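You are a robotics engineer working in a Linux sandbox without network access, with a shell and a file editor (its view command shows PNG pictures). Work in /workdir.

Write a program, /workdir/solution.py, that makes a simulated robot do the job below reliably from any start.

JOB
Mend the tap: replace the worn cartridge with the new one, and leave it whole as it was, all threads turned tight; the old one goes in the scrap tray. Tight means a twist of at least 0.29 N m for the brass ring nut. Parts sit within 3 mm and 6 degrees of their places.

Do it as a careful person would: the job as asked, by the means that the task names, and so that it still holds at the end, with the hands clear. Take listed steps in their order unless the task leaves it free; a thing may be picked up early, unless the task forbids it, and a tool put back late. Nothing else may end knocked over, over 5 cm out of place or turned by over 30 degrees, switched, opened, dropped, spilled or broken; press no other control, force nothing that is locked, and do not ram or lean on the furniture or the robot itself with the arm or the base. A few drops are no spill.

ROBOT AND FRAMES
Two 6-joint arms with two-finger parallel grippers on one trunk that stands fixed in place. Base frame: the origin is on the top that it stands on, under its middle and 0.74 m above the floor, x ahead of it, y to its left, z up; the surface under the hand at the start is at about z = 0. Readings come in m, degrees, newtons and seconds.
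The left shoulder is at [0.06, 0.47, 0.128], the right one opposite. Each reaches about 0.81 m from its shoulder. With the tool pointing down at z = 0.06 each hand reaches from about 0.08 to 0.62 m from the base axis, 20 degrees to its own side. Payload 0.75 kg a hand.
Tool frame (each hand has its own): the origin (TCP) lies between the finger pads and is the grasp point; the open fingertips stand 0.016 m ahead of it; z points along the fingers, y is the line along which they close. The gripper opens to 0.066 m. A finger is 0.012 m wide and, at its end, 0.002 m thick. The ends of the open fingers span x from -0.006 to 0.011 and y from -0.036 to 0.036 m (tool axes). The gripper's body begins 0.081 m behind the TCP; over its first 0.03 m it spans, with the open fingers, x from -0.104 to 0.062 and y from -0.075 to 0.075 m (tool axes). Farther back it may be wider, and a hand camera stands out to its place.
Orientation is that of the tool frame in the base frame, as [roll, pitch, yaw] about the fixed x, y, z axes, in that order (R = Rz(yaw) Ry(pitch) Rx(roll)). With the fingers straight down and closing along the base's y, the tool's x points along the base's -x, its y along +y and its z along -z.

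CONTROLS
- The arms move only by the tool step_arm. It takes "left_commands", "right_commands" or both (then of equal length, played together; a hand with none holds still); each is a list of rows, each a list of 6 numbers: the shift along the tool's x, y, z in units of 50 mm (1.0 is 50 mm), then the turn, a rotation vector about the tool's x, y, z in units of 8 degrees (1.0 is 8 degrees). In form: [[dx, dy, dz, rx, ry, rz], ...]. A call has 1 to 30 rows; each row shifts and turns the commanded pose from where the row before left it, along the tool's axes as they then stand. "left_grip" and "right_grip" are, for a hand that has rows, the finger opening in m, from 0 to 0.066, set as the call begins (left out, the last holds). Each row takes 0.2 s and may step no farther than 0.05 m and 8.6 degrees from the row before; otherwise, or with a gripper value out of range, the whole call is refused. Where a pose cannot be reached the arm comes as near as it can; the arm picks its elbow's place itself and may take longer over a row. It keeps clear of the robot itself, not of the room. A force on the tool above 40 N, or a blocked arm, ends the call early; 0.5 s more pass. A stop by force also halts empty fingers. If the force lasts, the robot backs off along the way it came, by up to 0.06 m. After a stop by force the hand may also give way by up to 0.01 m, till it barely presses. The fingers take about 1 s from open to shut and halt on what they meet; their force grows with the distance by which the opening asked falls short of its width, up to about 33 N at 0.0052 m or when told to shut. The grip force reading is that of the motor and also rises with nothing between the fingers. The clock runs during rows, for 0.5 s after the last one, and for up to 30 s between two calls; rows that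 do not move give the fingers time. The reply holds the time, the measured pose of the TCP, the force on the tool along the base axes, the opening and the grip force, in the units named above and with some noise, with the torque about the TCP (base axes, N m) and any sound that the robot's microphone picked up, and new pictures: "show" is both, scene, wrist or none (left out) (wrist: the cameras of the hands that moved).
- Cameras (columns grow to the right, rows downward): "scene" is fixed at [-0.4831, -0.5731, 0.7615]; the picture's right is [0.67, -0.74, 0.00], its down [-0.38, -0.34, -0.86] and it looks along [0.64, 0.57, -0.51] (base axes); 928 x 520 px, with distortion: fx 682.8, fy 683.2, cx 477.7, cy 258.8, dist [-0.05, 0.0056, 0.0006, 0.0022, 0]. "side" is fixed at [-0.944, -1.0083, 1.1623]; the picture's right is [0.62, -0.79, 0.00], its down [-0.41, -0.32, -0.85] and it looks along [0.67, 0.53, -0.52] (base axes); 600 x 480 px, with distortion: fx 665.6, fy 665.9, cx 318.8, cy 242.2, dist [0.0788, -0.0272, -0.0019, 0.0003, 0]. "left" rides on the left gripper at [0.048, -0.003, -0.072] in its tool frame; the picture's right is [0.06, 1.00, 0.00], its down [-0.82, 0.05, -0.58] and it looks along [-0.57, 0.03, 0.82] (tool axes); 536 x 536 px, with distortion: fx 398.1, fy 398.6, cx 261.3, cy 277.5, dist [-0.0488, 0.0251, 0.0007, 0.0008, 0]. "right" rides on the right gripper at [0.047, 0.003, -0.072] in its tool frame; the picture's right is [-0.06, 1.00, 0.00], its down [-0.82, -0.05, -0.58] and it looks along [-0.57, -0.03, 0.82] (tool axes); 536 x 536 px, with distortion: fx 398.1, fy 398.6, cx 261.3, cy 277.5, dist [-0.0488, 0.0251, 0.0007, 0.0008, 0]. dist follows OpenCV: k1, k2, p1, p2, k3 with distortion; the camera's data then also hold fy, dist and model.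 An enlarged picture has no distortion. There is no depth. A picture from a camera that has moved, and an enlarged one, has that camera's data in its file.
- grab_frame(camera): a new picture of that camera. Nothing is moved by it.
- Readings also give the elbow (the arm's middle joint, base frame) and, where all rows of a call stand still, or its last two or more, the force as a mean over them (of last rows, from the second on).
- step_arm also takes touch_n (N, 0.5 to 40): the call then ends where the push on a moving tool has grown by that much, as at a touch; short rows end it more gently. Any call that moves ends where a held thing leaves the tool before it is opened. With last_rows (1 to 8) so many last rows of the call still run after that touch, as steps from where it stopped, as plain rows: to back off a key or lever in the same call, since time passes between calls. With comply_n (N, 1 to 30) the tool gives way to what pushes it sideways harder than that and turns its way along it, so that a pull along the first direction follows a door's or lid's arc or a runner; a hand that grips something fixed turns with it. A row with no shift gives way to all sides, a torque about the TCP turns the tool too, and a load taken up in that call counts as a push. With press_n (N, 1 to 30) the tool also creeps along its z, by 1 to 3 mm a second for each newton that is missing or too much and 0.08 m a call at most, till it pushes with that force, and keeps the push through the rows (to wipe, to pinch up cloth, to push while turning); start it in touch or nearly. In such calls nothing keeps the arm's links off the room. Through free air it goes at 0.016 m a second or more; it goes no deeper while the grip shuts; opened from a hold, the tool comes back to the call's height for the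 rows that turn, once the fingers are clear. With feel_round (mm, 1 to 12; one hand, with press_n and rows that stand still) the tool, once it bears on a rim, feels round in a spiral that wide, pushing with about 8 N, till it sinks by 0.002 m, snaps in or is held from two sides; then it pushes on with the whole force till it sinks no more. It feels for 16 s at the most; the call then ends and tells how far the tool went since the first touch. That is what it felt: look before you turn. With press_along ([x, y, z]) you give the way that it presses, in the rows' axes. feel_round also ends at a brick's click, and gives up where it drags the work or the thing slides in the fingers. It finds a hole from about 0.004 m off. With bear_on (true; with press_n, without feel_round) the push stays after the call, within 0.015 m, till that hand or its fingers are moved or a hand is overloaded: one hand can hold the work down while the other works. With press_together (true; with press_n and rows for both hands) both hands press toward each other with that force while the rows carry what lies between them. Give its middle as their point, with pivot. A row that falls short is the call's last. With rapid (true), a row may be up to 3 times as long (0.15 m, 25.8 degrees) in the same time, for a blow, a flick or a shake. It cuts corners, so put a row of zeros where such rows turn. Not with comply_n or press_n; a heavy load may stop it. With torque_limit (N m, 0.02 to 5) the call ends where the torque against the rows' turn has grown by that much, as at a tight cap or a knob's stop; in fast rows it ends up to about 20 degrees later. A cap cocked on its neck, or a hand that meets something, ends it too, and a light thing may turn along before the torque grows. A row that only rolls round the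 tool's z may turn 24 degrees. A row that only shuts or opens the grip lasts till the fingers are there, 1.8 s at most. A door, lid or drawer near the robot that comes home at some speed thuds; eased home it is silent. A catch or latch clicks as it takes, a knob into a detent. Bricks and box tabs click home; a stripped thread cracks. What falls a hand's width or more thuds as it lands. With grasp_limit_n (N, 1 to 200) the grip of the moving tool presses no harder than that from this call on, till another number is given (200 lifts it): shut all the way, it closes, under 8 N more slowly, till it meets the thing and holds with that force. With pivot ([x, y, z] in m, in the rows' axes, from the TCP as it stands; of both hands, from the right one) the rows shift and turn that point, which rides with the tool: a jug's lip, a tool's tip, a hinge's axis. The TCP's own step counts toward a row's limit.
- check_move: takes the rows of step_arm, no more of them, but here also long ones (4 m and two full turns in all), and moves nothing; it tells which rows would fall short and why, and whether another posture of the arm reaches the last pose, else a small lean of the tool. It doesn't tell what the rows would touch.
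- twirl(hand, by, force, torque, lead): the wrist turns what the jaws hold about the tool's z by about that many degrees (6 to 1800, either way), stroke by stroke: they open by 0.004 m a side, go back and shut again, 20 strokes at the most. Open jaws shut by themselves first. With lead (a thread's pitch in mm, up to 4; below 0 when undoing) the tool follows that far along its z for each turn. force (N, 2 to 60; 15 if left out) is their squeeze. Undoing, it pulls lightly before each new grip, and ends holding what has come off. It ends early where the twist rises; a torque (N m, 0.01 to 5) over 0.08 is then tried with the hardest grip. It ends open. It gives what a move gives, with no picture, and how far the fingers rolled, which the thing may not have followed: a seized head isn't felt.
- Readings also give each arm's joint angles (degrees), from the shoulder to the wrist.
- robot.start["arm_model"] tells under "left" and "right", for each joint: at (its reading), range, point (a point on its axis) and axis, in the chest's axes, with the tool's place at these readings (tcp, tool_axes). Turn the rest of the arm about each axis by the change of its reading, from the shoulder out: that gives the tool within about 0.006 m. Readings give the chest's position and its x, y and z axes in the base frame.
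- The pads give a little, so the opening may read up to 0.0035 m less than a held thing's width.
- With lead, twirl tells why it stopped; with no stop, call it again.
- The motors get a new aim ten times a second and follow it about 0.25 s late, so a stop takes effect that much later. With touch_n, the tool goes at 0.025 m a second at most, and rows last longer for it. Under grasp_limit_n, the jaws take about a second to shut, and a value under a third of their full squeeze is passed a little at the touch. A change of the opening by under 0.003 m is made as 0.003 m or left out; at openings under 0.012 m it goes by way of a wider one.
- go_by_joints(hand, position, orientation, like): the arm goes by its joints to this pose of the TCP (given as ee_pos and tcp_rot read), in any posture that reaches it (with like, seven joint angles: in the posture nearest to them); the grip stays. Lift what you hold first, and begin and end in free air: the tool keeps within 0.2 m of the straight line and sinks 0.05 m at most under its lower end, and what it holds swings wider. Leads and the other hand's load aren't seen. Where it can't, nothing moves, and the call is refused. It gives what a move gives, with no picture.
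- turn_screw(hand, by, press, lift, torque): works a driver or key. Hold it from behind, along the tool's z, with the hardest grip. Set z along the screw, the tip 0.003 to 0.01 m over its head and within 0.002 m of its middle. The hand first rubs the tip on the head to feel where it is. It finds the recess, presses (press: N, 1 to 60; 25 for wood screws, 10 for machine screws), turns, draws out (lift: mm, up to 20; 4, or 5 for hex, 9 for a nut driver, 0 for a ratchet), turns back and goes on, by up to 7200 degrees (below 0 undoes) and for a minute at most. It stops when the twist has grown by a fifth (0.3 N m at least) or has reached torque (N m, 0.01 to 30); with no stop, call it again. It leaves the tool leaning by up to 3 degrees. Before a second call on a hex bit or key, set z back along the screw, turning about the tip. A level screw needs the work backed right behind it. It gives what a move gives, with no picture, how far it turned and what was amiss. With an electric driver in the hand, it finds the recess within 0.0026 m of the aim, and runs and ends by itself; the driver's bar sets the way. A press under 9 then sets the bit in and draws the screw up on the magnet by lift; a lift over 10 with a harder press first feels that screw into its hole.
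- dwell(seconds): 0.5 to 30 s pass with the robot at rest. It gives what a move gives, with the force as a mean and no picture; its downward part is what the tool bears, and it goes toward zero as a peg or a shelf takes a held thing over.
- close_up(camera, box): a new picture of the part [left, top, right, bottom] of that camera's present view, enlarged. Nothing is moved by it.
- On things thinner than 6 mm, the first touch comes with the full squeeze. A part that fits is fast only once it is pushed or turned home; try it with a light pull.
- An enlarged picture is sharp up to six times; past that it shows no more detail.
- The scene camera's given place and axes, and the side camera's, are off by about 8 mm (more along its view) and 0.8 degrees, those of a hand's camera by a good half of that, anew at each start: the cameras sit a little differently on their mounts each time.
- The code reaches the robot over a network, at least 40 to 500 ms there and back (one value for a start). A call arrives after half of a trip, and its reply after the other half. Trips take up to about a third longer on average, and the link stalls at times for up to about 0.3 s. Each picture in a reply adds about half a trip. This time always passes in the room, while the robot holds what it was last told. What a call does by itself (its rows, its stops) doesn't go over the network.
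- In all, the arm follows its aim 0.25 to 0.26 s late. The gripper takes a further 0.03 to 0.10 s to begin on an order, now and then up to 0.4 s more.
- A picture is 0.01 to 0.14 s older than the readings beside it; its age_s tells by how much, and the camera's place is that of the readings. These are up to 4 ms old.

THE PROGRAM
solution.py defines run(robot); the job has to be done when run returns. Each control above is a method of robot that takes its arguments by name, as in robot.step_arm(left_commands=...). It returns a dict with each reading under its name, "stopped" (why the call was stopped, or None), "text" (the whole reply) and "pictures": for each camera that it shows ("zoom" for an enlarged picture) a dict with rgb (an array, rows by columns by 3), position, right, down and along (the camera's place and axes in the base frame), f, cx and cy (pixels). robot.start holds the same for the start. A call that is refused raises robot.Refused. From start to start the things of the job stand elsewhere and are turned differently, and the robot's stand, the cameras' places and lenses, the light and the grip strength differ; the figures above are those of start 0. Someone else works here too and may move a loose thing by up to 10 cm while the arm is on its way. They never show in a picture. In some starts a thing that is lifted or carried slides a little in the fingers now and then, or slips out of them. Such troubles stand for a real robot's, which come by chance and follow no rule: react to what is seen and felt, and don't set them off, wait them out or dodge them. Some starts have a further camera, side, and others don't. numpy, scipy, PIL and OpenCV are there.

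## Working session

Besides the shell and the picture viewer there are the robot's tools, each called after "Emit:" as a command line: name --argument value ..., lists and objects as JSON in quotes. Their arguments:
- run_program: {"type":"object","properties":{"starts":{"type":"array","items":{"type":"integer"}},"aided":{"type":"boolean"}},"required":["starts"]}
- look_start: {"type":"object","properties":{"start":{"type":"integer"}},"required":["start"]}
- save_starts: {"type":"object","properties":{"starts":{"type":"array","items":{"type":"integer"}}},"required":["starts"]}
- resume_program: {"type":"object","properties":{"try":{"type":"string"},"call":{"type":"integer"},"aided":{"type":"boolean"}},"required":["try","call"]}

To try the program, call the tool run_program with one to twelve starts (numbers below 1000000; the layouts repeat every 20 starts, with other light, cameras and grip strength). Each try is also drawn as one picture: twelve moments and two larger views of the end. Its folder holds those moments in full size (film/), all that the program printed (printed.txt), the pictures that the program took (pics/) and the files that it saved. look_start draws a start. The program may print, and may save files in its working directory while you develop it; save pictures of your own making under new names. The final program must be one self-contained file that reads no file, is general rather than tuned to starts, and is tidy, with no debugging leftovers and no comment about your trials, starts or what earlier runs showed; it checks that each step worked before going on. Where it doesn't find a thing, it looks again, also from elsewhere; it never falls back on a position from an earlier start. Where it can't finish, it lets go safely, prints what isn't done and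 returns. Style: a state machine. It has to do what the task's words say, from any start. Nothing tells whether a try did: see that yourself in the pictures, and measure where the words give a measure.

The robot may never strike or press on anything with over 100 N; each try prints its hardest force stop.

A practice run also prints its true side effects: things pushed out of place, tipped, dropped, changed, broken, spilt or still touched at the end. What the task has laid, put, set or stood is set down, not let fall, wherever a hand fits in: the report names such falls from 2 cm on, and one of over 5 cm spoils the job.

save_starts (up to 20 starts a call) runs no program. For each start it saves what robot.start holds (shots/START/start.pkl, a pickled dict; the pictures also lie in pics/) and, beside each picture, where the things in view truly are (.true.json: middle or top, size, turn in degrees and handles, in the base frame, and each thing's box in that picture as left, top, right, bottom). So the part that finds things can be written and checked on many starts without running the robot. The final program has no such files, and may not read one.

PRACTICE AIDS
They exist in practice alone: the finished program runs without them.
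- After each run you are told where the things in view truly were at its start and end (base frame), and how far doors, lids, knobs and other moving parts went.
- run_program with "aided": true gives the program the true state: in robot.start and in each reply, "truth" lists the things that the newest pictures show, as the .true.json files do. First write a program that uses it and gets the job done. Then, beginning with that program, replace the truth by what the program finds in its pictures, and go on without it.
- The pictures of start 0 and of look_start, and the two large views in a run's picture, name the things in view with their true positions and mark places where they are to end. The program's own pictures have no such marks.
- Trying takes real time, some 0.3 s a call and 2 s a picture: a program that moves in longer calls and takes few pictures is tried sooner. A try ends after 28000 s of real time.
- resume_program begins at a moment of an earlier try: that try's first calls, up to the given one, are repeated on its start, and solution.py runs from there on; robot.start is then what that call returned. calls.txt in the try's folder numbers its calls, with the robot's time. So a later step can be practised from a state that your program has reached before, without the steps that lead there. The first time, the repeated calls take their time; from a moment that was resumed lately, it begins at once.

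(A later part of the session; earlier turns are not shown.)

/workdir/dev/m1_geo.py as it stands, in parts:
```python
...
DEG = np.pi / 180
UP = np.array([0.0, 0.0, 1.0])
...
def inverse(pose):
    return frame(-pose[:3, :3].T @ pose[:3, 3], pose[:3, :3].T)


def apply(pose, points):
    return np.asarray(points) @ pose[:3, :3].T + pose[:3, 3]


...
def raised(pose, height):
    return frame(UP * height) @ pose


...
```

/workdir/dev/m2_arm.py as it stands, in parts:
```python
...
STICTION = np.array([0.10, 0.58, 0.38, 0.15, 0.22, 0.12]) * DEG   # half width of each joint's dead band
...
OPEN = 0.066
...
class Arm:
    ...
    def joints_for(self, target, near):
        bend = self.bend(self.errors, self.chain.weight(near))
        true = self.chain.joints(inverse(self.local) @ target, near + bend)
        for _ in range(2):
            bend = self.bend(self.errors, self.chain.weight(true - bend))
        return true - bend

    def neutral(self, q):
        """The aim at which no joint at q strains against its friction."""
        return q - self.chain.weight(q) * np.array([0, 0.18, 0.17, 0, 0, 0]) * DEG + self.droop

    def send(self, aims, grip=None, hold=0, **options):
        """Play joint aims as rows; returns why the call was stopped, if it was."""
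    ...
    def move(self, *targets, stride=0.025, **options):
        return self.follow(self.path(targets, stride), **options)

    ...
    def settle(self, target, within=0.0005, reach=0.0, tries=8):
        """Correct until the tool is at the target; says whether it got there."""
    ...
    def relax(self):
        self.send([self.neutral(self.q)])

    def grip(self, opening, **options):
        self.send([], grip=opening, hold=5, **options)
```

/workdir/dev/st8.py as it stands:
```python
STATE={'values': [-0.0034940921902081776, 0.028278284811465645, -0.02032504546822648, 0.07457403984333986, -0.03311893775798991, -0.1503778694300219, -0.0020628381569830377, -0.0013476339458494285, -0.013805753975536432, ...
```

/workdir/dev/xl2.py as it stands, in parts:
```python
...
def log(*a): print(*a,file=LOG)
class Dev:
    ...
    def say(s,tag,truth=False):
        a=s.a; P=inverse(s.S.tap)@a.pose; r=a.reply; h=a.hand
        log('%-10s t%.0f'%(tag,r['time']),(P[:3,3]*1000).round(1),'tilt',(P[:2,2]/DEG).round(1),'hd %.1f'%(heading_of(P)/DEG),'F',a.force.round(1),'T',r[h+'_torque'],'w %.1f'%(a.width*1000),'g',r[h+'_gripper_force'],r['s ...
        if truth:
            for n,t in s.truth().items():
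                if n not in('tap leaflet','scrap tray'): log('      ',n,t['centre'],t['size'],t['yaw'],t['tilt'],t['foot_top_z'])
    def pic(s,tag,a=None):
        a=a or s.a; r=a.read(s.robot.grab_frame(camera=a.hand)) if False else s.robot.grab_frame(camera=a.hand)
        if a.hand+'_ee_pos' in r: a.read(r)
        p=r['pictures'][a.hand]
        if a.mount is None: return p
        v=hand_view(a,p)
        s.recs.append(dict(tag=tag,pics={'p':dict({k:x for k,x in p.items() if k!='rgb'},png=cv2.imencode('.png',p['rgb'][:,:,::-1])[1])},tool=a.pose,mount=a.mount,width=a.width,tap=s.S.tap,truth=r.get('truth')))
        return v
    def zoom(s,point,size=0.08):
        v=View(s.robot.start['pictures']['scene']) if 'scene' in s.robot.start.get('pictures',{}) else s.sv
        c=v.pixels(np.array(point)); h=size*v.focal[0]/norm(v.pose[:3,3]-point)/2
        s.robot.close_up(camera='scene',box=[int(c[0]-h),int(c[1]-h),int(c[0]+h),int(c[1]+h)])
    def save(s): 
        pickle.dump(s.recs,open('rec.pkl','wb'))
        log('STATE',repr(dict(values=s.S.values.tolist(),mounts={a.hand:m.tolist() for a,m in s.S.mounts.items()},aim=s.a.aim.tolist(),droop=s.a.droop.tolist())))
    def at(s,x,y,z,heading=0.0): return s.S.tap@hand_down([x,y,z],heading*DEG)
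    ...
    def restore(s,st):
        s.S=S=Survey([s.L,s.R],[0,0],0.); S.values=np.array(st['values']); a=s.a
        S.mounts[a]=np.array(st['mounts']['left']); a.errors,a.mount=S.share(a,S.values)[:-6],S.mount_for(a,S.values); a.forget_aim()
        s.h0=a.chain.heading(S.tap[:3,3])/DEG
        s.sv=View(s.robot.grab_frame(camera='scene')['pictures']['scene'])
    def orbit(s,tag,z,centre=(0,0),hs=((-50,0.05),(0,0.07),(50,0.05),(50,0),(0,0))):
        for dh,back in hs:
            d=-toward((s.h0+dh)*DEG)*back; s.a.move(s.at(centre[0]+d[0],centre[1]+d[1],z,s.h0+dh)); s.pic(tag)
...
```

View /tmp/a.png

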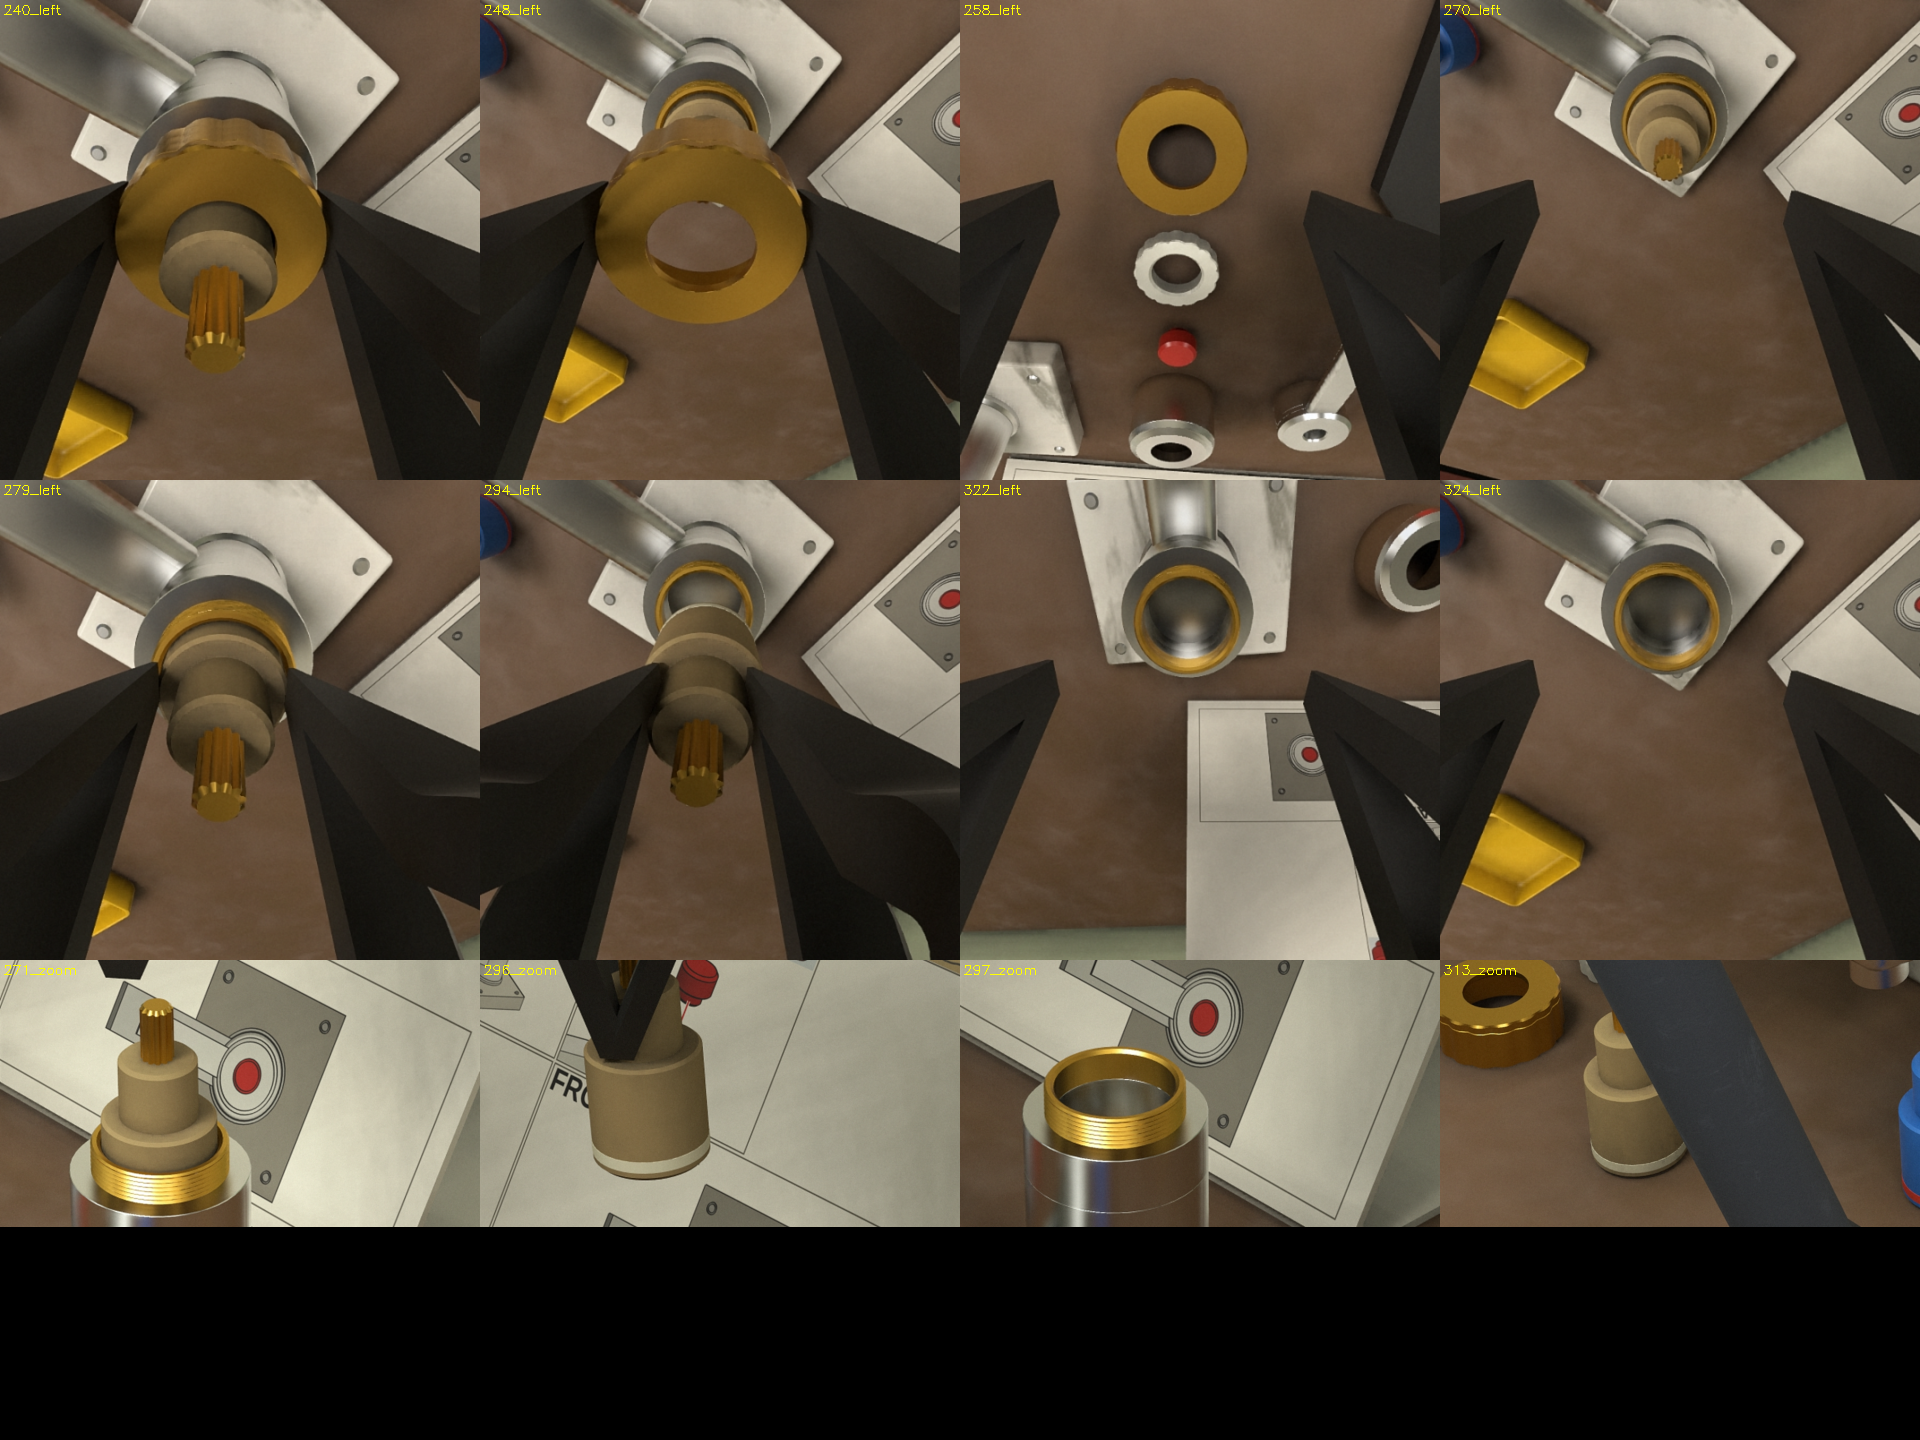

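```bash
cd /workdir/dev; tail -1 ../runs/010_start0/calls.txt; cat >> xl2.py <<'E'
    def pick(s,tag,xy,z,h,opening=OPEN):
        a=s.a; z0=(inverse(s.S.tap)@a.pose)[2,3]; a.move(s.at(*xy,0.24,h),grip=opening); a.move(s.at(*xy,z+0.06,h)); s.pic(tag+'_over'); a.settle(s.at(*xy,z+0.03,h)); s.pic(tag+'_over')
        a.move(s.at(*xy,z,h),stride=0.005); a.settle(s.at(*xy,z,h)); a.relax(); a.grip(0.0); s.say('picked'); s.pic(tag+'_picked'); a.move(s.at(*xy,0.24,h)); s.pic(tag+'_up')
    def push(s,tag,z0,z1,h,dz=0.003,limit=30,off=(0,0)):
        a=s.a; a.move(s.at(*off,0.24,h)); a.move(s.at(*off,z0+0.01,h)); a.settle(s.at(*off,z0,h)); s.say('over',True); s.pic(tag+'_over_tap'); s.zoom(apply(s.S.tap,UP*(z0-0.03)))
        q=a.q
        for z in np.arange(z0-dz,z1-1e-6,-dz):
            q1=a.joints_for(s.at(*off,z,h),q); st=a.send([a.neutral(q1)+np.clip((q1-q)/(0.12*DEG),-1,1)*STICTION],hold=2); q=q1; s.say('push %.0f'%(z*1000))
            if st or a.force[2]>limit: break
        s.pic(tag+'_in'); a.relax(); s.say('relaxed',True)
    def leave(s,h,opening=OPEN):
        a=s.a; a.grip(opening); a.move(s.at(0,0,0.24,h)); s.say('left',True)
E
cat > e9.py <<'E'
def run(robot):
    d=Dev(robot); d.restore(STATE); a=d.a; h=d.h0
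    d.pick('new',(-0.132,-0.061),0.055,-60)
    d.push('new',0.175,0.12,h); d.leave(h); d.orbit('s_new',0.20)
    d.pick('nut',(-0.1835,0.135),0.019,0)
    d.push('nut',0.145,0.11,h,dz=0.002,limit=10)
    d.save()
E
./mk.sh m1_geo.py m2_arm.py m3_cam.py m4_fit.py m5_cal.py m6_tap.py xl2.py st8.py e9.py
```

```text
285 501.3 s grab_frame
```

Emit:
resume_program --try "010_start0" --call 285 --aided true

```text
start 0: the program ran to its end; ended at 627 s after 109 calls; force stops 0; side effects: hk ring nut is still touched; picture: runs/011_start0/film.png
truly, at the start (base frame, m): new cartridge middle [0.138, 0.089, 0.038], turned 42.0 degrees; chrome dome middle [0.27, 0.15, 0.12], turned -90.0 degrees; tap lever middle [0.233, 0.15, 0.157], turned -90.0 degrees; red index button middle [0.27, 0.15, 0.168], turned -90.0 degrees; scrap tray top [0.293, -0.181, 0.004], turned -101.0 degrees; tap leaflet middle [0.479, 0.342, 0.133], turned -95.0 degrees; scrap tray middle [0.293, -0.181, 0.015], turned -101.0 degrees
truly, at the end (base frame, m): new cartridge middle [0.27, 0.149, 0.12], turned 44.0 degrees; white limit ring middle [0.152, 0.284, 0.005], turned -33.0 degrees; brass ring nut middle [0.27, 0.15, 0.117], turned -99.0 degrees; chrome dome middle [0.27, 0.283, 0.02], turned -33.0 degrees; tap lever middle [0.232, 0.377, 0.017], turned -90.0 degrees; red index button middle [0.205, 0.285, 0.008], turned -34.0 degrees; worn cartridge middle [0.076, 0.189, 0.038], turned -34.0 degrees; scrap tray top [0.293, -0.181, 0.004], turned -101.0 degrees; tap leaflet middle [0.479, 0.342, 0.133], turned -95.0 degrees; scrap tray middle [0.293, -0.181, 0.015], turned -101.0 degrees
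```

```bash
cd /workdir/runs/011_start0; grep -v -E "worn|chrome|lever|button|white|STATE|^$" log.txt | cut -c1-200 | head -70; tail -1 calls.txt
```

```text
picked     t526 [-131.9  -60.6   54.9] tilt [0.1 0. ] hd -59.7 F [ 0.   0.7 -0.4] T [-0.17, -0.01, 0.02] w 22.6 g 33.2  
over       t534 [ -0.1  -0.4 174.8] tilt [-0.   0.2] hd -57.0 F [1.1 0.2 2.3] T [0.13, 0.14, 0.03] w 22.6 g 33.4  
       new cartridge [0.27, 0.149, 0.157] [0.035, 0.035, 0.075] 45.0 0 [0.119, 0.194]
       brass ring nut [0.087, 0.285, 0.01] [0.049, 0.049, 0.02] -43.0 0 [0.0, 0.02]
push 172   t536 [  0.2  -0.7 172. ] tilt [ 0.  -0.1] hd -57.8 F [ 2.4 -3.8  1.2] T [0.2, 0.07, 0.01] w 22.6 g 32.7  
push 169   t537 [  0.1  -0.3 169. ] tilt [ 0.1 -0.1] hd -57.7 F [ 0.1 -0.5  1.2] T [-0.02, 0.05, 0.01] w 22.6 g 32.5  
push 166   t538 [ -0.3  -0.2 166.2] tilt [0. 0.] hd -57.8 F [ 0.3 -0.4  2. ] T [0.16, 0.12, -0.02] w 22.6 g 32.8  
push 163   t540 [  0.1  -0.1 163. ] tilt [0.1 0. ] hd -57.8 F [ 0.  -0.   2.3] T [0.04, 0.1, 0.05] w 22.6 g 33.1  
push 160   t541 [ -0.   -0.3 161.7] tilt [0.1 0. ] hd -57.7 F [ 0.2 -0.5  8.8] T [0.2, 0.21, -0.03] w 22.6 g 32.9  
push 157   t542 [  0.3  -0.1 160.1] tilt [ 0.2 -0.1] hd -57.6 F [ 0.4 -0.1 10.9] T [0.24, 0.22, 0.0] w 22.6 g 33.1  
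push 154   t543 [  0.4  -0.3 157.9] tilt [ 0.3 -0.3] hd -57.5 F [ 0.   0.8 11.5] T [0.28, 0.2, 0.03] w 22.6 g 33.4  
push 151   t545 [  0.4  -0.4 156.5] tilt [ 0.4 -0.3] hd -57.4 F [-0.9  1.3 14.7] T [0.23, 0.24, 0.03] w 22.6 g 33.3  
push 148   t546 [  0.7  -1.2 155. ] tilt [ 0.6 -0.7] hd -57.4 F [ 0.   0.2 16.3] T [0.21, 0.23, 0.04] w 22.6 g 32.9  
push 145   t547 [  0.8  -1.2 153.3] tilt [ 0.6 -0.8] hd -57.3 F [-0.8  1.4 16.7] T [0.25, 0.25, 0.02] w 22.6 g 33.2  
push 142   t548 [  0.8  -1.  151.4] tilt [ 0.7 -0.9] hd -57.5 F [-1.9  1.9 17. ] T [0.28, 0.17, 0.04] w 22.6 g 33.1  
push 139   t550 [  0.9  -1.2 148.5] tilt [ 0.7 -0.8] hd -57.5 F [-1.6  2.5 17.2] T [0.2, 0.2, 0.08] w 22.6 g 33.1  
push 136   t551 [  0.6  -1.2 146. ] tilt [ 0.7 -0.8] hd -57.6 F [-1.7  2.3 16.7] T [0.21, 0.18, 0.01] w 22.6 g 32.7  
push 133   t552 [  0.6  -1.  141.9] tilt [ 0.6 -0.7] hd -57.5 F [-2.6  4.1 16.9] T [0.2, 0.23, 0.05] w 22.6 g 33.0  
push 130   t554 [  0.5  -0.7 139.5] tilt [ 0.7 -0.8] hd -57.5 F [-2.1  3.2 17.4] T [0.22, 0.15, 0.07] w 22.6 g 32.9  
push 127   t555 [  0.6  -1.  137.8] tilt [ 0.6 -0.7] hd -57.5 F [-3.5  5.4 21.7] T [0.14, 0.29, 0.09] w 22.6 g 33.1  
push 124   t556 [  0.7  -1.2 137.3] tilt [ 0.7 -0.9] hd -57.4 F [-4.7  6.9 26.5] T [0.15, 0.25, 0.03] w 22.6 g 32.6  
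push 121   t557 [  0.9  -1.4 135.9] tilt [ 1.  -1.2] hd -57.4 F [-3.9  6.2 27.3] T [0.16, 0.26, 0.06] w 22.6 g 33.3  
relaxed    t558 [  0.9  -1.5 135.6] tilt [ 1.  -1.2] hd -57.5 F [-0.6  2.  -2.9] T [-0.02, 0.16, 0.07] w 22.6 g 33.1  
       new cartridge [0.271, 0.149, 0.12] [0.035, 0.035, 0.075] 44.0 2 [0.082, 0.159]
       brass ring nut [0.087, 0.285, 0.01] [0.049, 0.049, 0.02] -43.0 0 [0.0, 0.02]
left       t563 [  0.2  -0.9 239.3] tilt [ 0.2 -0.3] hd -57.5 F [-3.1  5.3 -3.5] T [-0.19, -0.03, -0.03] w 66.0 g 0.0  
       new cartridge [0.27, 0.149, 0.12] [0.035, 0.035, 0.075] 44.0 2 [0.082, 0.158]
       brass ring nut [0.087, 0.285, 0.01] [0.049, 0.049, 0.02] -43.0 0 [0.0, 0.02]
picked     t595 [-183.7  134.    19.9] tilt [-0.1  0.1] hd 0.0 F [-0.4  1.6 -0.4] T [-0.11, -0.06, -0.03] w 48.1 g 32.1  
over       t611 [  1.2  -0.9 145.3] tilt [ 0.2 -0.4] hd -57.2 F [ 2.4 -3.9  0.5] T [0.21, 0.07, -0.04] w 48.1 g 33.4  
       new cartridge [0.27, 0.149, 0.12] [0.035, 0.035, 0.075] 44.0 2 [0.082, 0.158]
       brass ring nut [0.27, 0.15, 0.136] [0.049, 0.049, 0.02] -100.0 0 [0.126, 0.146]
push 143   t613 [ -1.1  -0.  142.5] tilt [ 0.  -0.1] hd -56.9 F [ 0.4 -0.5  0.8] T [-0.05, 0.04, 0.05] w 48.1 g 32.5  
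push 141   t614 [ -1.1  -0.  142. ] tilt [-0.  0.] hd -56.9 F [-0.8  1.4  3.7] T [0.0, 0.04, 0.02] w 48.1 g 32.8  
push 139   t616 [ -0.5  -0.6 141.9] tilt [ 0.1 -0.1] hd -56.9 F [-0.6  1.1  6.4] T [0.06, 0.09, 0.05] w 48.1 g 32.7  
push 137   t617 [ -0.4  -0.9 141.5] tilt [ 0.2 -0.2] hd -56.9 F [-0.2  0.3  7.2] T [0.11, 0.07, 0.04] w 48.1 g 33.3  
push 135   t618 [  1.4  -2.4 139.6] tilt [ 0.6 -0.5] hd -56.8 F [ 1.3 -0.7  6.7] T [0.08, 0.13, 0.0] w 48.1 g 32.5  
push 133   t620 [  1.9  -3.1 138.4] tilt [ 0.7 -0.8] hd -56.8 F [ 2.4 -2.8  7.9] T [0.02, 0.08, 0.03] w 48.1 g 33.1  
push 131   t621 [  1.6  -2.5 133.7] tilt [ 0.5 -0.4] hd -56.8 F [ 2.4 -3.2  2.5] T [0.16, 0.07, 0.05] w 48.1 g 32.8  
push 129   t622 [  1.7  -2.4 131.3] tilt [ 0.4 -0.3] hd -56.8 F [ 2.1 -2.9  2.4] T [0.19, 0.06, 0.03] w 48.1 g 33.0  
push 127   t623 [  1.4  -2.2 129.8] tilt [ 0.4 -0.3] hd -56.8 F [ 2.  -2.5  4.6] T [0.23, 0.13, 0.0] w 48.1 g 32.3  
push 125   t625 [  1.1  -1.1 126.3] tilt [ 0.3 -0.1] hd -56.8 F [ 2.  -1.9  4.5] T [0.04, 0.24, -0.02] w 48.1 g 32.5  
push 123   t626 [  1.1  -1.1 126.3] tilt [ 0.3 -0.1] hd -56.8 F [ 1.1 -0.6 11.9] T [0.12, 0.29, -0.01] w 48.1 g 32.8  
relaxed    t627 [  1.2  -1.1 126.3] tilt [ 0.2 -0.2] hd -56.8 F [ 1.9 -3.3  1.6] T [0.26, 0.02, 0.0] w 48.1 g 33.1  
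       new cartridge [0.27, 0.149, 0.12] [0.035, 0.035, 0.075] 44.0 1 [0.082, 0.158]
       brass ring nut [0.27, 0.15, 0.117] [0.049, 0.049, 0.02] -99.0 0 [0.107, 0.127]
394 627.2 s grab_frame
```

```bash
cd /workdir/dev; cat >> xl2.py <<'E'
    def trace(s):
        a=s.a; s.tr=[]; orig=a.send
        def send(*x,**k):
            r=orig(*x,**k); s.tr.append((a.aim.copy(),a.q.copy(),a.force.copy(),np.array(a.reply[a.hand+'_torque']),r)); return r
        a.send=send
    def dump(s): pickle.dump((s.a.chain.__dict__,s.tr),open('trace.pkl','wb'))
E
cat > e10.py <<'E'
def run(robot):
    d=Dev(robot); d.restore(STATE); a=d.a; h=d.h0; d.trace()
    roll=np.eye(6)[5]*DEG
    done=False; total=0
    for k in range(8):
        a.grip(OPEN); z=0.1245-0.0009*k
        a.move(d.at(0,0,z+0.002,h+110)); a.settle(d.at(0,0,z,h+110)); a.relax(); a.grip(0); d.say('grip',True)
        q=a.q; a.send([a.neutral(a.joints_for(raised(a.pose,-0.003),a.q))],hold=2); d.say('press')
        step=20 if total<800 else 5
        for i in range(220//step):
            a.send([a.aim-step*roll],hold=2); total+=step
            tz=a.reply['left_torque'][2]
            if step==20 and i%4==3 or abs(tz)>0.09: d.say('turn %d'%total); log('lag',((a.aim-a.q)/DEG).round(2))
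            if abs(tz)>0.2: break
        if abs(tz)>0.2: break
    for i in range(25):
        a.send([a.aim-2*roll],hold=2); total+=2; d.say('tight %d'%total); log('lag',((a.aim-a.q)/DEG).round(2))
        if abs(a.reply['left_torque'][2])>0.55: break
    a.relax(); d.say('relaxed',True); d.leave(h)
    d.dump()
E
./mk.sh m1_geo.py m2_arm.py m3_cam.py m4_fit.py m5_cal.py m6_tap.py xl2.py st8.py e10.py
```

```text
(no output)
```

Emit:
resume_program --try "011_start0" --call 394 --aided true

```text
start 0: the program ran to its end; ended at 866 s after 155 calls; force stops 0; side effects: none; picture: runs/012_start0/film.png
truly, at the start (base frame, m): new cartridge middle [0.138, 0.089, 0.038], turned 42.0 degrees; chrome dome middle [0.27, 0.15, 0.12], turned -90.0 degrees; tap lever middle [0.233, 0.15, 0.157], turned -90.0 degrees; red index button middle [0.27, 0.15, 0.168], turned -90.0 degrees; scrap tray top [0.293, -0.181, 0.004], turned -101.0 degrees; tap leaflet middle [0.479, 0.342, 0.133], turned -95.0 degrees; scrap tray middle [0.293, -0.181, 0.015], turned -101.0 degrees
truly, at the end (base frame, m): new cartridge middle [0.27, 0.15, 0.12], turned 44.0 degrees; white limit ring middle [0.152, 0.284, 0.005], turned -33.0 degrees; brass ring nut middle [0.27, 0.15, 0.113], turned -118.0 degrees; chrome dome middle [0.27, 0.283, 0.02], turned -33.0 degrees; tap lever middle [0.232, 0.377, 0.017], turned -90.0 degrees; red index button middle [0.205, 0.285, 0.008], turned -34.0 degrees; worn cartridge middle [0.076, 0.189, 0.038], turned -34.0 degrees; scrap tray top [0.293, -0.181, 0.004], turned -101.0 degrees; tap leaflet middle [0.479, 0.342, 0.133], turned -95.0 degrees; scrap tray middle [0.293, -0.181, 0.015], turned -101.0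 degrees
```

```bash
cd /workdir/runs/012_start0; grep -v -E "worn|chrome|lever|button|white|STATE|^$" log.txt | cut -c1-200 | sed ':a;N;$!ba;s/\nlag/ lag/g' | sed 's/w 48.1 g 3[0-9.]*//' | head -90; tail -1 calls.txt
```

```text
grip       t640 [  0.3   0.7 125. ] tilt [-0.  -0.1] hd 53.2 F [-0.1 -0.4 -0.1] T [-0.15, -0.07, 0.04] w 47.8 g 33.6  
       new cartridge [0.27, 0.149, 0.12] [0.035, 0.035, 0.075] 44.0 1 [0.082, 0.158]
       brass ring nut [0.27, 0.15, 0.117] [0.049, 0.049, 0.02] -98.0 0 [0.107, 0.127]
press      t641 [  0.3   0.7 125. ] tilt [-0.  -0.1] hd 53.2 F [ 0.2 -1.5 -0. ] T [0.09, 0.07, 0.02] w 47.8 g 32.7  
turn 60    t646 [  0.6   0.2 124.5] tilt [ 0.1 -0.3] hd -5.9 F [ 1.9 -4.6  1.6] T [0.25, 0.2, 0.1] w 47.8 g 32.8   lag [-0.29 -0.69 -0.27  0.02  0.08 -1.18]
turn 80    t648 [  0.5  -0.  124.4] tilt [ 0.1 -0.4] hd -25.9 F [ 1.7 -4.   2.1] T [0.08, 0.18, 0.09] w 47.8 g 32.9   lag [-0.3  -0.66 -0.32 -0.02  0.19 -1.14]
turn 100   t650 [  0.7  -0.1 124. ] tilt [-0.  -0.5] hd -45.9 F [ 0.3 -2.  -0.2] T [0.01, 0.16, 0.1] w 47.8 g 33.1   lag [-0.2  -0.73 -0.33 -0.2   0.24 -1.03]
turn 160   t654 [  0.1  -0.3 123.7] tilt [-0.1 -0.4] hd -106.3 F [-0.5 -1.2  0.4] T [-0.15, 0.19, 0.02] w 47.8 g 33.2   lag [-0.29 -0.77 -0.31 -0.16  0.2  -0.7 ]
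grip       t675 [ -0.1  -0.5 123. ] tilt [ 0.1 -0.1] hd 52.9 F [ 2.3 -3.6  1.1] T [0.22, 0.31, 0.01] w 47.6 g 32.3  
       new cartridge [0.27, 0.15, 0.12] [0.035, 0.035, 0.075] 44.0 1 [0.082, 0.158]
       brass ring nut [0.27, 0.15, 0.116] [0.049, 0.049, 0.02] 45.0 0 [0.106, 0.126]
press      t677 [ -0.1  -0.5 123.1] tilt [ 0.2 -0.1] hd 52.9 F [ 1.6 -2.5  7. ] T [0.41, 0.43, -0.02] w 47.6 g 32.4  
turn 240   t678 [ -0.3  -0.4 123. ] tilt [ 0.1 -0.2] hd 33.7 F [-1.   1.9  4.8] T [0.02, 0.22, 0.1] w 47.6 g 32.2   lag [ 0.08 -0.64 -0.11 -0.2  -0.44 -0.75]
turn 280   t682 [ -0.4  -0.  122.8] tilt [ 0.  -0.2] hd -6.2 F [-1.1  1.4  4.4] T [-0.1, 0.28, 0.12] w 47.6 g 32.8   lag [ 0.13 -0.66 -0.12 -0.25 -0.55 -0.81]
turn 300   t683 [ -0.3   0.2 122.7] tilt [ 0.1 -0.2] hd -26.1 F [-0.4  0.8  6.2] T [0.01, 0.38, 0.09] w 47.6 g 32.7   lag [ 0.16 -0.6  -0.22 -0.23 -0.43 -0.85]
turn 340   t687 [ -0.2   0.7 122.4] tilt [ 0.1 -0.3] hd -66.2 F [ 0.1 -0.2  6.6] T [0.15, 0.43, 0.12] w 47.6 g 32.6   lag [ 0.23 -0.53 -0.37 -0.25 -0.32 -0.68]
turn 360   t688 [ -0.1   0.8 122.3] tilt [ 0.  -0.3] hd -86.0 F [ 0.8 -0.4  1.5] T [0.1, 0.54, 0.13] w 47.6 g 32.3   lag [ 0.27 -0.55 -0.37 -0.28 -0.32 -0.82]
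turn 380   t690 [  0.1   0.8 122.2] tilt [ 0.  -0.3] hd -106.2 F [ 1.5 -0.8  1.4] T [0.24, 0.58, 0.07] w 47.6 g 32.6   lag [ 0.28 -0.56 -0.37 -0.25 -0.29 -0.64]
turn 420   t693 [  0.6   0.4 122.2] tilt [ 0.2 -0.3] hd -146.6 F [ 0.8 -0.7  0.4] T [0.17, 0.23, 0.1] w 47.6 g 32.8   lag [ 0.22 -0.59 -0.34 -0.07 -0.14 -0.36]
grip       t711 [ -0.3  -0.3 122.8] tilt [ 0.1 -0. ] hd 52.9 F [ 1.1 -1.8  0.3] T [0.34, 0.11, 0.0]   
       new cartridge [0.27, 0.15, 0.12] [0.035, 0.035, 0.075] 44.0 1 [0.082, 0.158]
       brass ring nut [0.27, 0.15, 0.116] [0.049, 0.049, 0.02] -176.0 0 [0.106, 0.126]
press      t712 [ -0.3  -0.3 122.8] tilt [ 0.2 -0.3] hd 53.0 F [ 1.  -1.6  7.4] T [0.21, 0.31, 0.0]   
turn 520   t719 [ -0.3   0.3 122.2] tilt [ 0.1 -0.2] hd -26.2 F [-0.7  2.1  3. ] T [-0.15, 0.24, 0.12]    lag [ 0.23 -0.62 -0.19 -0.34 -0.37 -0.53]
turn 580   t724 [  0.2   0.7 121.9] tilt [ 0.  -0.3] hd -86.4 F [ 0.5 -0.2  3.3] T [0.11, 0.5, 0.11]    lag [ 0.36 -0.6  -0.26 -0.38 -0.27 -0.18]
turn 600   t725 [  0.3   0.6 121.9] tilt [ 0.1 -0.3] hd -106.4 F [0.  0.8 1.6] T [0.08, 0.43, 0.09]    lag [ 0.32 -0.59 -0.28 -0.28 -0.19 -0.27]
grip       t746 [ -0.5  -0.5 122.2] tilt [-0.1 -0.3] hd 52.7 F [ 2.3 -4.  -0. ] T [0.04, 0.17, -0.02]   
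       new cartridge [0.27, 0.15, 0.12] [0.035, 0.035, 0.075] 44.0 1 [0.082, 0.158]
       brass ring nut [0.27, 0.15, 0.115] [0.049, 0.049, 0.02] -35.0 0 [0.105, 0.125]
press      t747 [ -0.6  -0.5 122.1] tilt [ 0.1 -0.6] hd 52.7 F [ 2.8 -3.8  6. ] T [0.44, 0.36, -0.02]   
turn 720   t752 [ -0.5   0.3 121.8] tilt [-0.  -0.7] hd -6.1 F [ 1.2 -1.   3.2] T [-0.01, 0.24, 0.1]    lag [ 0.24 -0.75 -0.01 -0.28 -0.28 -0.57]
turn 740   t754 [ -0.5   0.6 121.7] tilt [-0.2 -0.7] hd -26.8 F [0.5 0.2 1.2] T [0.16, -0.07, 0.06]    lag [ 0.33 -0.77 -0.   -0.41 -0.37  0.3 ]
turn 760   t756 [ -0.3   0.8 121.5] tilt [-0.1 -0.6] hd -46.0 F [ 1.8 -1.3  4. ] T [-0.03, 0.42, 0.1]    lag [ 0.32 -0.78 -0.03 -0.3  -0.34 -0.5 ]
turn 820   t761 [  0.5   0.9 121.4] tilt [-0.2 -0.8] hd -106.0 F [ 2.1 -2.2  0.8] T [0.16, 0.52, 0.1]    lag [ 0.49 -0.8  -0.02 -0.43 -0.25 -0.37]
grip       t780 [  0.   -0.2 121.8] tilt [ 0.  -0.1] hd 52.9 F [ 0.2 -0.  -0.1] T [0.05, -0.19, 0.0] w 47.6 g 33.0  
       new cartridge [0.27, 0.15, 0.12] [0.035, 0.035, 0.075] 44.0 1 [0.082, 0.158]
       brass ring nut [0.27, 0.15, 0.114] [0.049, 0.049, 0.02] 106.0 0 [0.104, 0.124]
press      t782 [  0.   -0.2 121.8] tilt [ 0.1 -0.1] hd 52.9 F [ 0.3 -0.   4.1] T [0.17, -0.12, -0.02] w 47.6 g 32.3  
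turn 915   t791 [  0.   -0.  121.8] tilt [ 0.  -0.2] hd 18.8 F [-0.6  0.5  1.2] T [-0.17, 0.04, 0.1] w 47.6 g 33.1   lag [ 0.25 -0.82  0.03 -0.28 -0.45 -0.31]
turn 940   t797 [  0.   -0.  121.7] tilt [ 0.1 -0.3] hd -6.3 F [-0.2  0.8  0.5] T [-0.26, 0.09, 0.11] w 47.6 g 32.8   lag [ 0.25 -0.81  0.   -0.28 -0.41 -0.21]
turn 950   t800 [  0.1  -0.  121.6] tilt [ 0.  -0.3] hd -16.0 F [0.1 0.1 1.8] T [-0.16, 0.21, 0.1] w 47.6 g 32.3   lag [ 0.29 -0.83  0.   -0.32 -0.4  -0.45]
turn 965   t804 [  0.2   0.1 121.5] tilt [ 0.  -0.4] hd -31.3 F [0.1 0.5 1. ] T [-0.15, 0.24, 0.1] w 47.6 g 32.3   lag [ 0.31 -0.77 -0.08 -0.35 -0.29 -0.07]
turn 970   t805 [  0.1   0.1 121.5] tilt [ 0.1 -0.3] hd -36.0 F [-0.1  0.2  1.1] T [-0.16, 0.28, 0.13] w 47.6 g 32.9   lag [ 0.27 -0.77 -0.1  -0.25 -0.28 -0.44]
turn 980   t807 [  0.2  -0.  121.5] tilt [ 0.  -0.4] hd -46.1 F [0.4 0.3 1.2] T [-0.1, 0.38, 0.14] w 47.6 g 32.9   lag [ 0.3  -0.79 -0.06 -0.32 -0.3  -0.36]
turn 990   t810 [  0.3  -0.  121.5] tilt [ 0.1 -0.4] hd -56.1 F [0.1 0.3 0.9] T [-0.16, 0.36, 0.11] w 47.6 g 33.0   lag [ 0.32 -0.77 -0.08 -0.34 -0.25 -0.31]
turn 1000  t812 [  0.3  -0.  121.5] tilt [ 0.  -0.4] hd -66.2 F [-0.   0.6  0.3] T [-0.18, 0.21, 0.12] w 47.6 g 32.7   lag [ 0.32 -0.77 -0.08 -0.34 -0.25 -0.19]
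turn 1005  t814 [  0.3  -0.  121.5] tilt [ 0.1 -0.4] hd -71.2 F [-0.   0.6  1.5] T [-0.27, 0.24, 0.11] w 47.6 g 32.3   lag [ 0.28 -0.75 -0.11 -0.25 -0.21 -0.25]
turn 1020  t817 [  0.3  -0.1 121.5] tilt [ 0.  -0.4] hd -86.2 F [-0.2  0.1  0.4] T [-0.24, 0.14, 0.12] w 47.6 g 32.6   lag [ 0.3  -0.8  -0.05 -0.3  -0.27 -0.2 ]
turn 1030  t820 [  0.3  -0.1 121.4] tilt [ 0.  -0.3] hd -96.0 F [0.  0.1 1.1] T [0.02, 0.37, 0.12] w 47.6 g 32.7   lag [ 0.29 -0.84 -0.02 -0.28 -0.32 -0.43]
turn 1035  t821 [  0.2  -0.1 121.4] tilt [ 0.1 -0.3] hd -101.3 F [ 0.   0.5 -0.1] T [-0.08, 0.32, 0.11] w 47.6 g 32.5   lag [ 0.26 -0.82 -0.05 -0.23 -0.28 -0.17]
turn 1040  t822 [  0.3  -0.2 121.4] tilt [ 0.  -0.4] hd -106.3 F [0.4 0.  0.2] T [-0.03, 0.36, 0.13] w 47.6 g 32.2   lag [ 0.29 -0.83 -0.03 -0.31 -0.27 -0.13]
turn 1045  t824 [  0.2  -0.2 121.4] tilt [ 0.1 -0.3] hd -111.3 F [-0.   0.6  0. ] T [-0.17, 0.22, 0.11] w 47.6 g 33.1   lag [ 0.25 -0.83 -0.03 -0.21 -0.28 -0.22]
turn 1055  t826 [  0.3  -0.2 121.3] tilt [ 0.  -0.4] hd -121.0 F [ 0.6 -0.8 -0. ] T [0.15, 0.42, 0.13] w 47.6 g 32.8   lag [ 0.29 -0.86 -0.01 -0.3  -0.3  -0.48]
turn 1060  t828 [  0.1  -0.2 121.4] tilt [ 0.  -0.3] hd -126.1 F [0.2 0.3 0.7] T [0.08, 0.29, 0.13] w 47.6 g 32.7   lag [ 0.25 -0.87  0.02 -0.23 -0.36 -0.35]
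turn 1065  t829 [  0.2  -0.2 121.3] tilt [-0.  -0.4] hd -131.2 F [ 0.2  0.1 -0.1] T [0.02, 0.3, 0.1] w 47.6 g 32.7   lag [ 0.29 -0.85 -0.01 -0.32 -0.3  -0.2 ]
turn 1070  t830 [  0.2  -0.2 121.3] tilt [ 0.  -0.4] hd -136.1 F [-0.1 -0.   0.3] T [0.13, 0.33, 0.13] w 47.6 g 32.1   lag [ 0.26 -0.82 -0.06 -0.26 -0.24 -0.36]
turn 1080  t833 [  0.1  -0.2 121.3] tilt [ 0.1 -0.3] hd -146.3 F [ 0.4 -0.9  0.1] T [0.23, 0.33, 0.1] w 47.6 g 32.7   lag [ 0.22 -0.86 -0.02 -0.19 -0.3  -0.24]
turn 1100  t838 [  0.1  -0.2 121.2] tilt [ 0.  -0.3] hd -165.9 F [-0.2 -0.2 -0.2] T [0.2, -0.03, 0.18] w 47.6 g 32.5   lag [ 0.26 -0.84 -0.05 -0.28 -0.25 -0.61]
grip       t852 [  0.1   0.1 119.8] tilt [-0.  -0.1] hd 52.7 F [ 1.  -1.8 -0.4] T [0.0, -0.16, 0.01] w 47.6 g 33.1  
       new cartridge [0.27, 0.15, 0.12] [0.035, 0.035, 0.075] 44.0 0 [0.082, 0.157]
       brass ring nut [0.27, 0.15, 0.113] [0.049, 0.049, 0.02] -112.0 0 [0.103, 0.123]
press      t854 [  0.1   0.1 119.8] tilt [ 0.1 -0.2] hd 52.7 F [ 0.6 -1.4  4.4] T [0.41, 0.25, 0.05] w 47.6 g 32.9  
turn 1105  t855 [  0.1   0.2 119.7] tilt [-0.1 -0.4] hd 50.1 F [-0.6 -1.1  3.5] T [0.34, 0.11, 0.39] w 47.6 g 32.4   lag [ 0.33 -0.84  0.11 -0.52 -0.52 -1.62]
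tight 1107 t856 [  0.1   0.2 119.8] tilt [-0.1 -0.4] hd 48.9 F [-0.9 -0.4  1.8] T [0.21, 0.25, 0.51] w 47.6 g 33.4   lag [ 0.33 -0.84  0.13 -0.52 -0.56 -2.42]
tight 1109 t858 [  0.1   0.2 119.7] tilt [-0.1 -0.4] hd 47.6 F [-0.4 -1.4  2.6] T [0.38, 0.32, 0.54] w 47.6 g 33.3   lag [ 0.33 -0.85  0.12 -0.51 -0.55 -3.13]
tight 1111 t859 [  0.1   0.2 119.7] tilt [-0.1 -0.4] hd 46.3 F [-0.3 -1.7  2.4] T [0.35, 0.26, 0.68] w 47.6 g 32.8   lag [ 0.32 -0.86  0.13 -0.5  -0.56 -3.84]
relaxed    t860 [  0.1   0.2 119.7] tilt [-0.1 -0.4] hd 46.2 F [-0.4 -1.9 -0.2] T [0.0, 0.17, 0.03] w 47.6 g 32.8  
       new cartridge [0.27, 0.15, 0.12] [0.035, 0.035, 0.075] 44.0 0 [0.082, 0.157]
       brass ring nut [0.27, 0.15, 0.113] [0.049, 0.049, 0.02] -118.0 0 [0.103, 0.123]
left       t866 [  0.9   0.6 240.5] tilt [ 0.3 -0.2] hd -57.0 F [-0.8  1.7 -4. ] T [-0.1, -0.17, -0.03] w 65.5 g 0.1  
       new cartridge [0.27, 0.15, 0.12] [0.035, 0.035, 0.075] 44.0 0 [0.082, 0.157]
       brass ring nut [0.27, 0.15, 0.113] [0.049, 0.049, 0.02] -118.0 0 [0.103, 0.123]
549 865.6 s grab_frame
```

```bash
cd /workdir/dev; cat > e11.py <<'E'
def run(robot):
    d=Dev(robot); d.restore(STATE); a=d.a; h=d.h0; d.trace()
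    d.pick('ring',(-0.118,0.134),0.0178,0)
    d.push('ring',0.162,0.13,h,dz=0.003,limit=10); d.leave(h)
    d.pick('dome',(0.0,0.133),0.032,0)
    d.push('dome',0.175,0.11,h,dz=0.003,limit=25); d.leave(h); d.orbit('s_dome2',0.21,hs=((0,0),(50,0.03)))
    d.pick('lever',(-0.001,0.227),0.023,0)
    d.push('lever',0.186,0.14,0,dz=0.002,limit=25); d.leave(0); d.orbit('s_lever2',0.22,hs=((0,0),(50,0.03)))
    d.pick('button',(-0.065,0.135),0.0255,0,0.04)
    d.push('button',0.198,0.16,h,dz=0.002,limit=25); d.leave(h,0.04)
    d.dump(); d.save()
E
./mk.sh m1_geo.py m2_arm.py m3_cam.py m4_fit.py m5_cal.py m6_tap.py xl2.py st8.py e11.py
```

```text
(no output)
```

Emit:
resume_program --try "012_start0" --call 549 --aided true

```text
start 0: the program ran to its end; ended at 1086 s after 188 calls; force stops 0; side effects: none; picture: runs/013_start0/film.png
truly, at the start (base frame, m): new cartridge middle [0.138, 0.089, 0.038], turned 42.0 degrees; chrome dome middle [0.27, 0.15, 0.12], turned -90.0 degrees; tap lever middle [0.233, 0.15, 0.157], turned -90.0 degrees; red index button middle [0.27, 0.15, 0.168], turned -90.0 degrees; scrap tray top [0.293, -0.181, 0.004], turned -101.0 degrees; tap leaflet middle [0.479, 0.342, 0.133], turned -95.0 degrees; scrap tray middle [0.293, -0.181, 0.015], turned -101.0 degrees
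truly, at the end (base frame, m): new cartridge middle [0.27, 0.15, 0.12], turned 44.0 degrees; white limit ring middle [0.27, 0.15, 0.128], turned -91.0 degrees; brass ring nut middle [0.27, 0.15, 0.113], turned -118.0 degrees; chrome dome middle [0.27, 0.15, 0.12], turned -90.0 degrees; tap lever middle [0.233, 0.151, 0.157], turned -92.0 degrees; red index button middle [0.27, 0.15, 0.168], turned -91.0 degrees; worn cartridge middle [0.076, 0.189, 0.038], turned -34.0 degrees; scrap tray top [0.293, -0.181, 0.004], turned -101.0 degrees; tap leaflet middle [0.479, 0.342, 0.133], turned -95.0 degrees; scrap tray middle [0.293, -0.181, 0.015], turned -101.0 degrees
```

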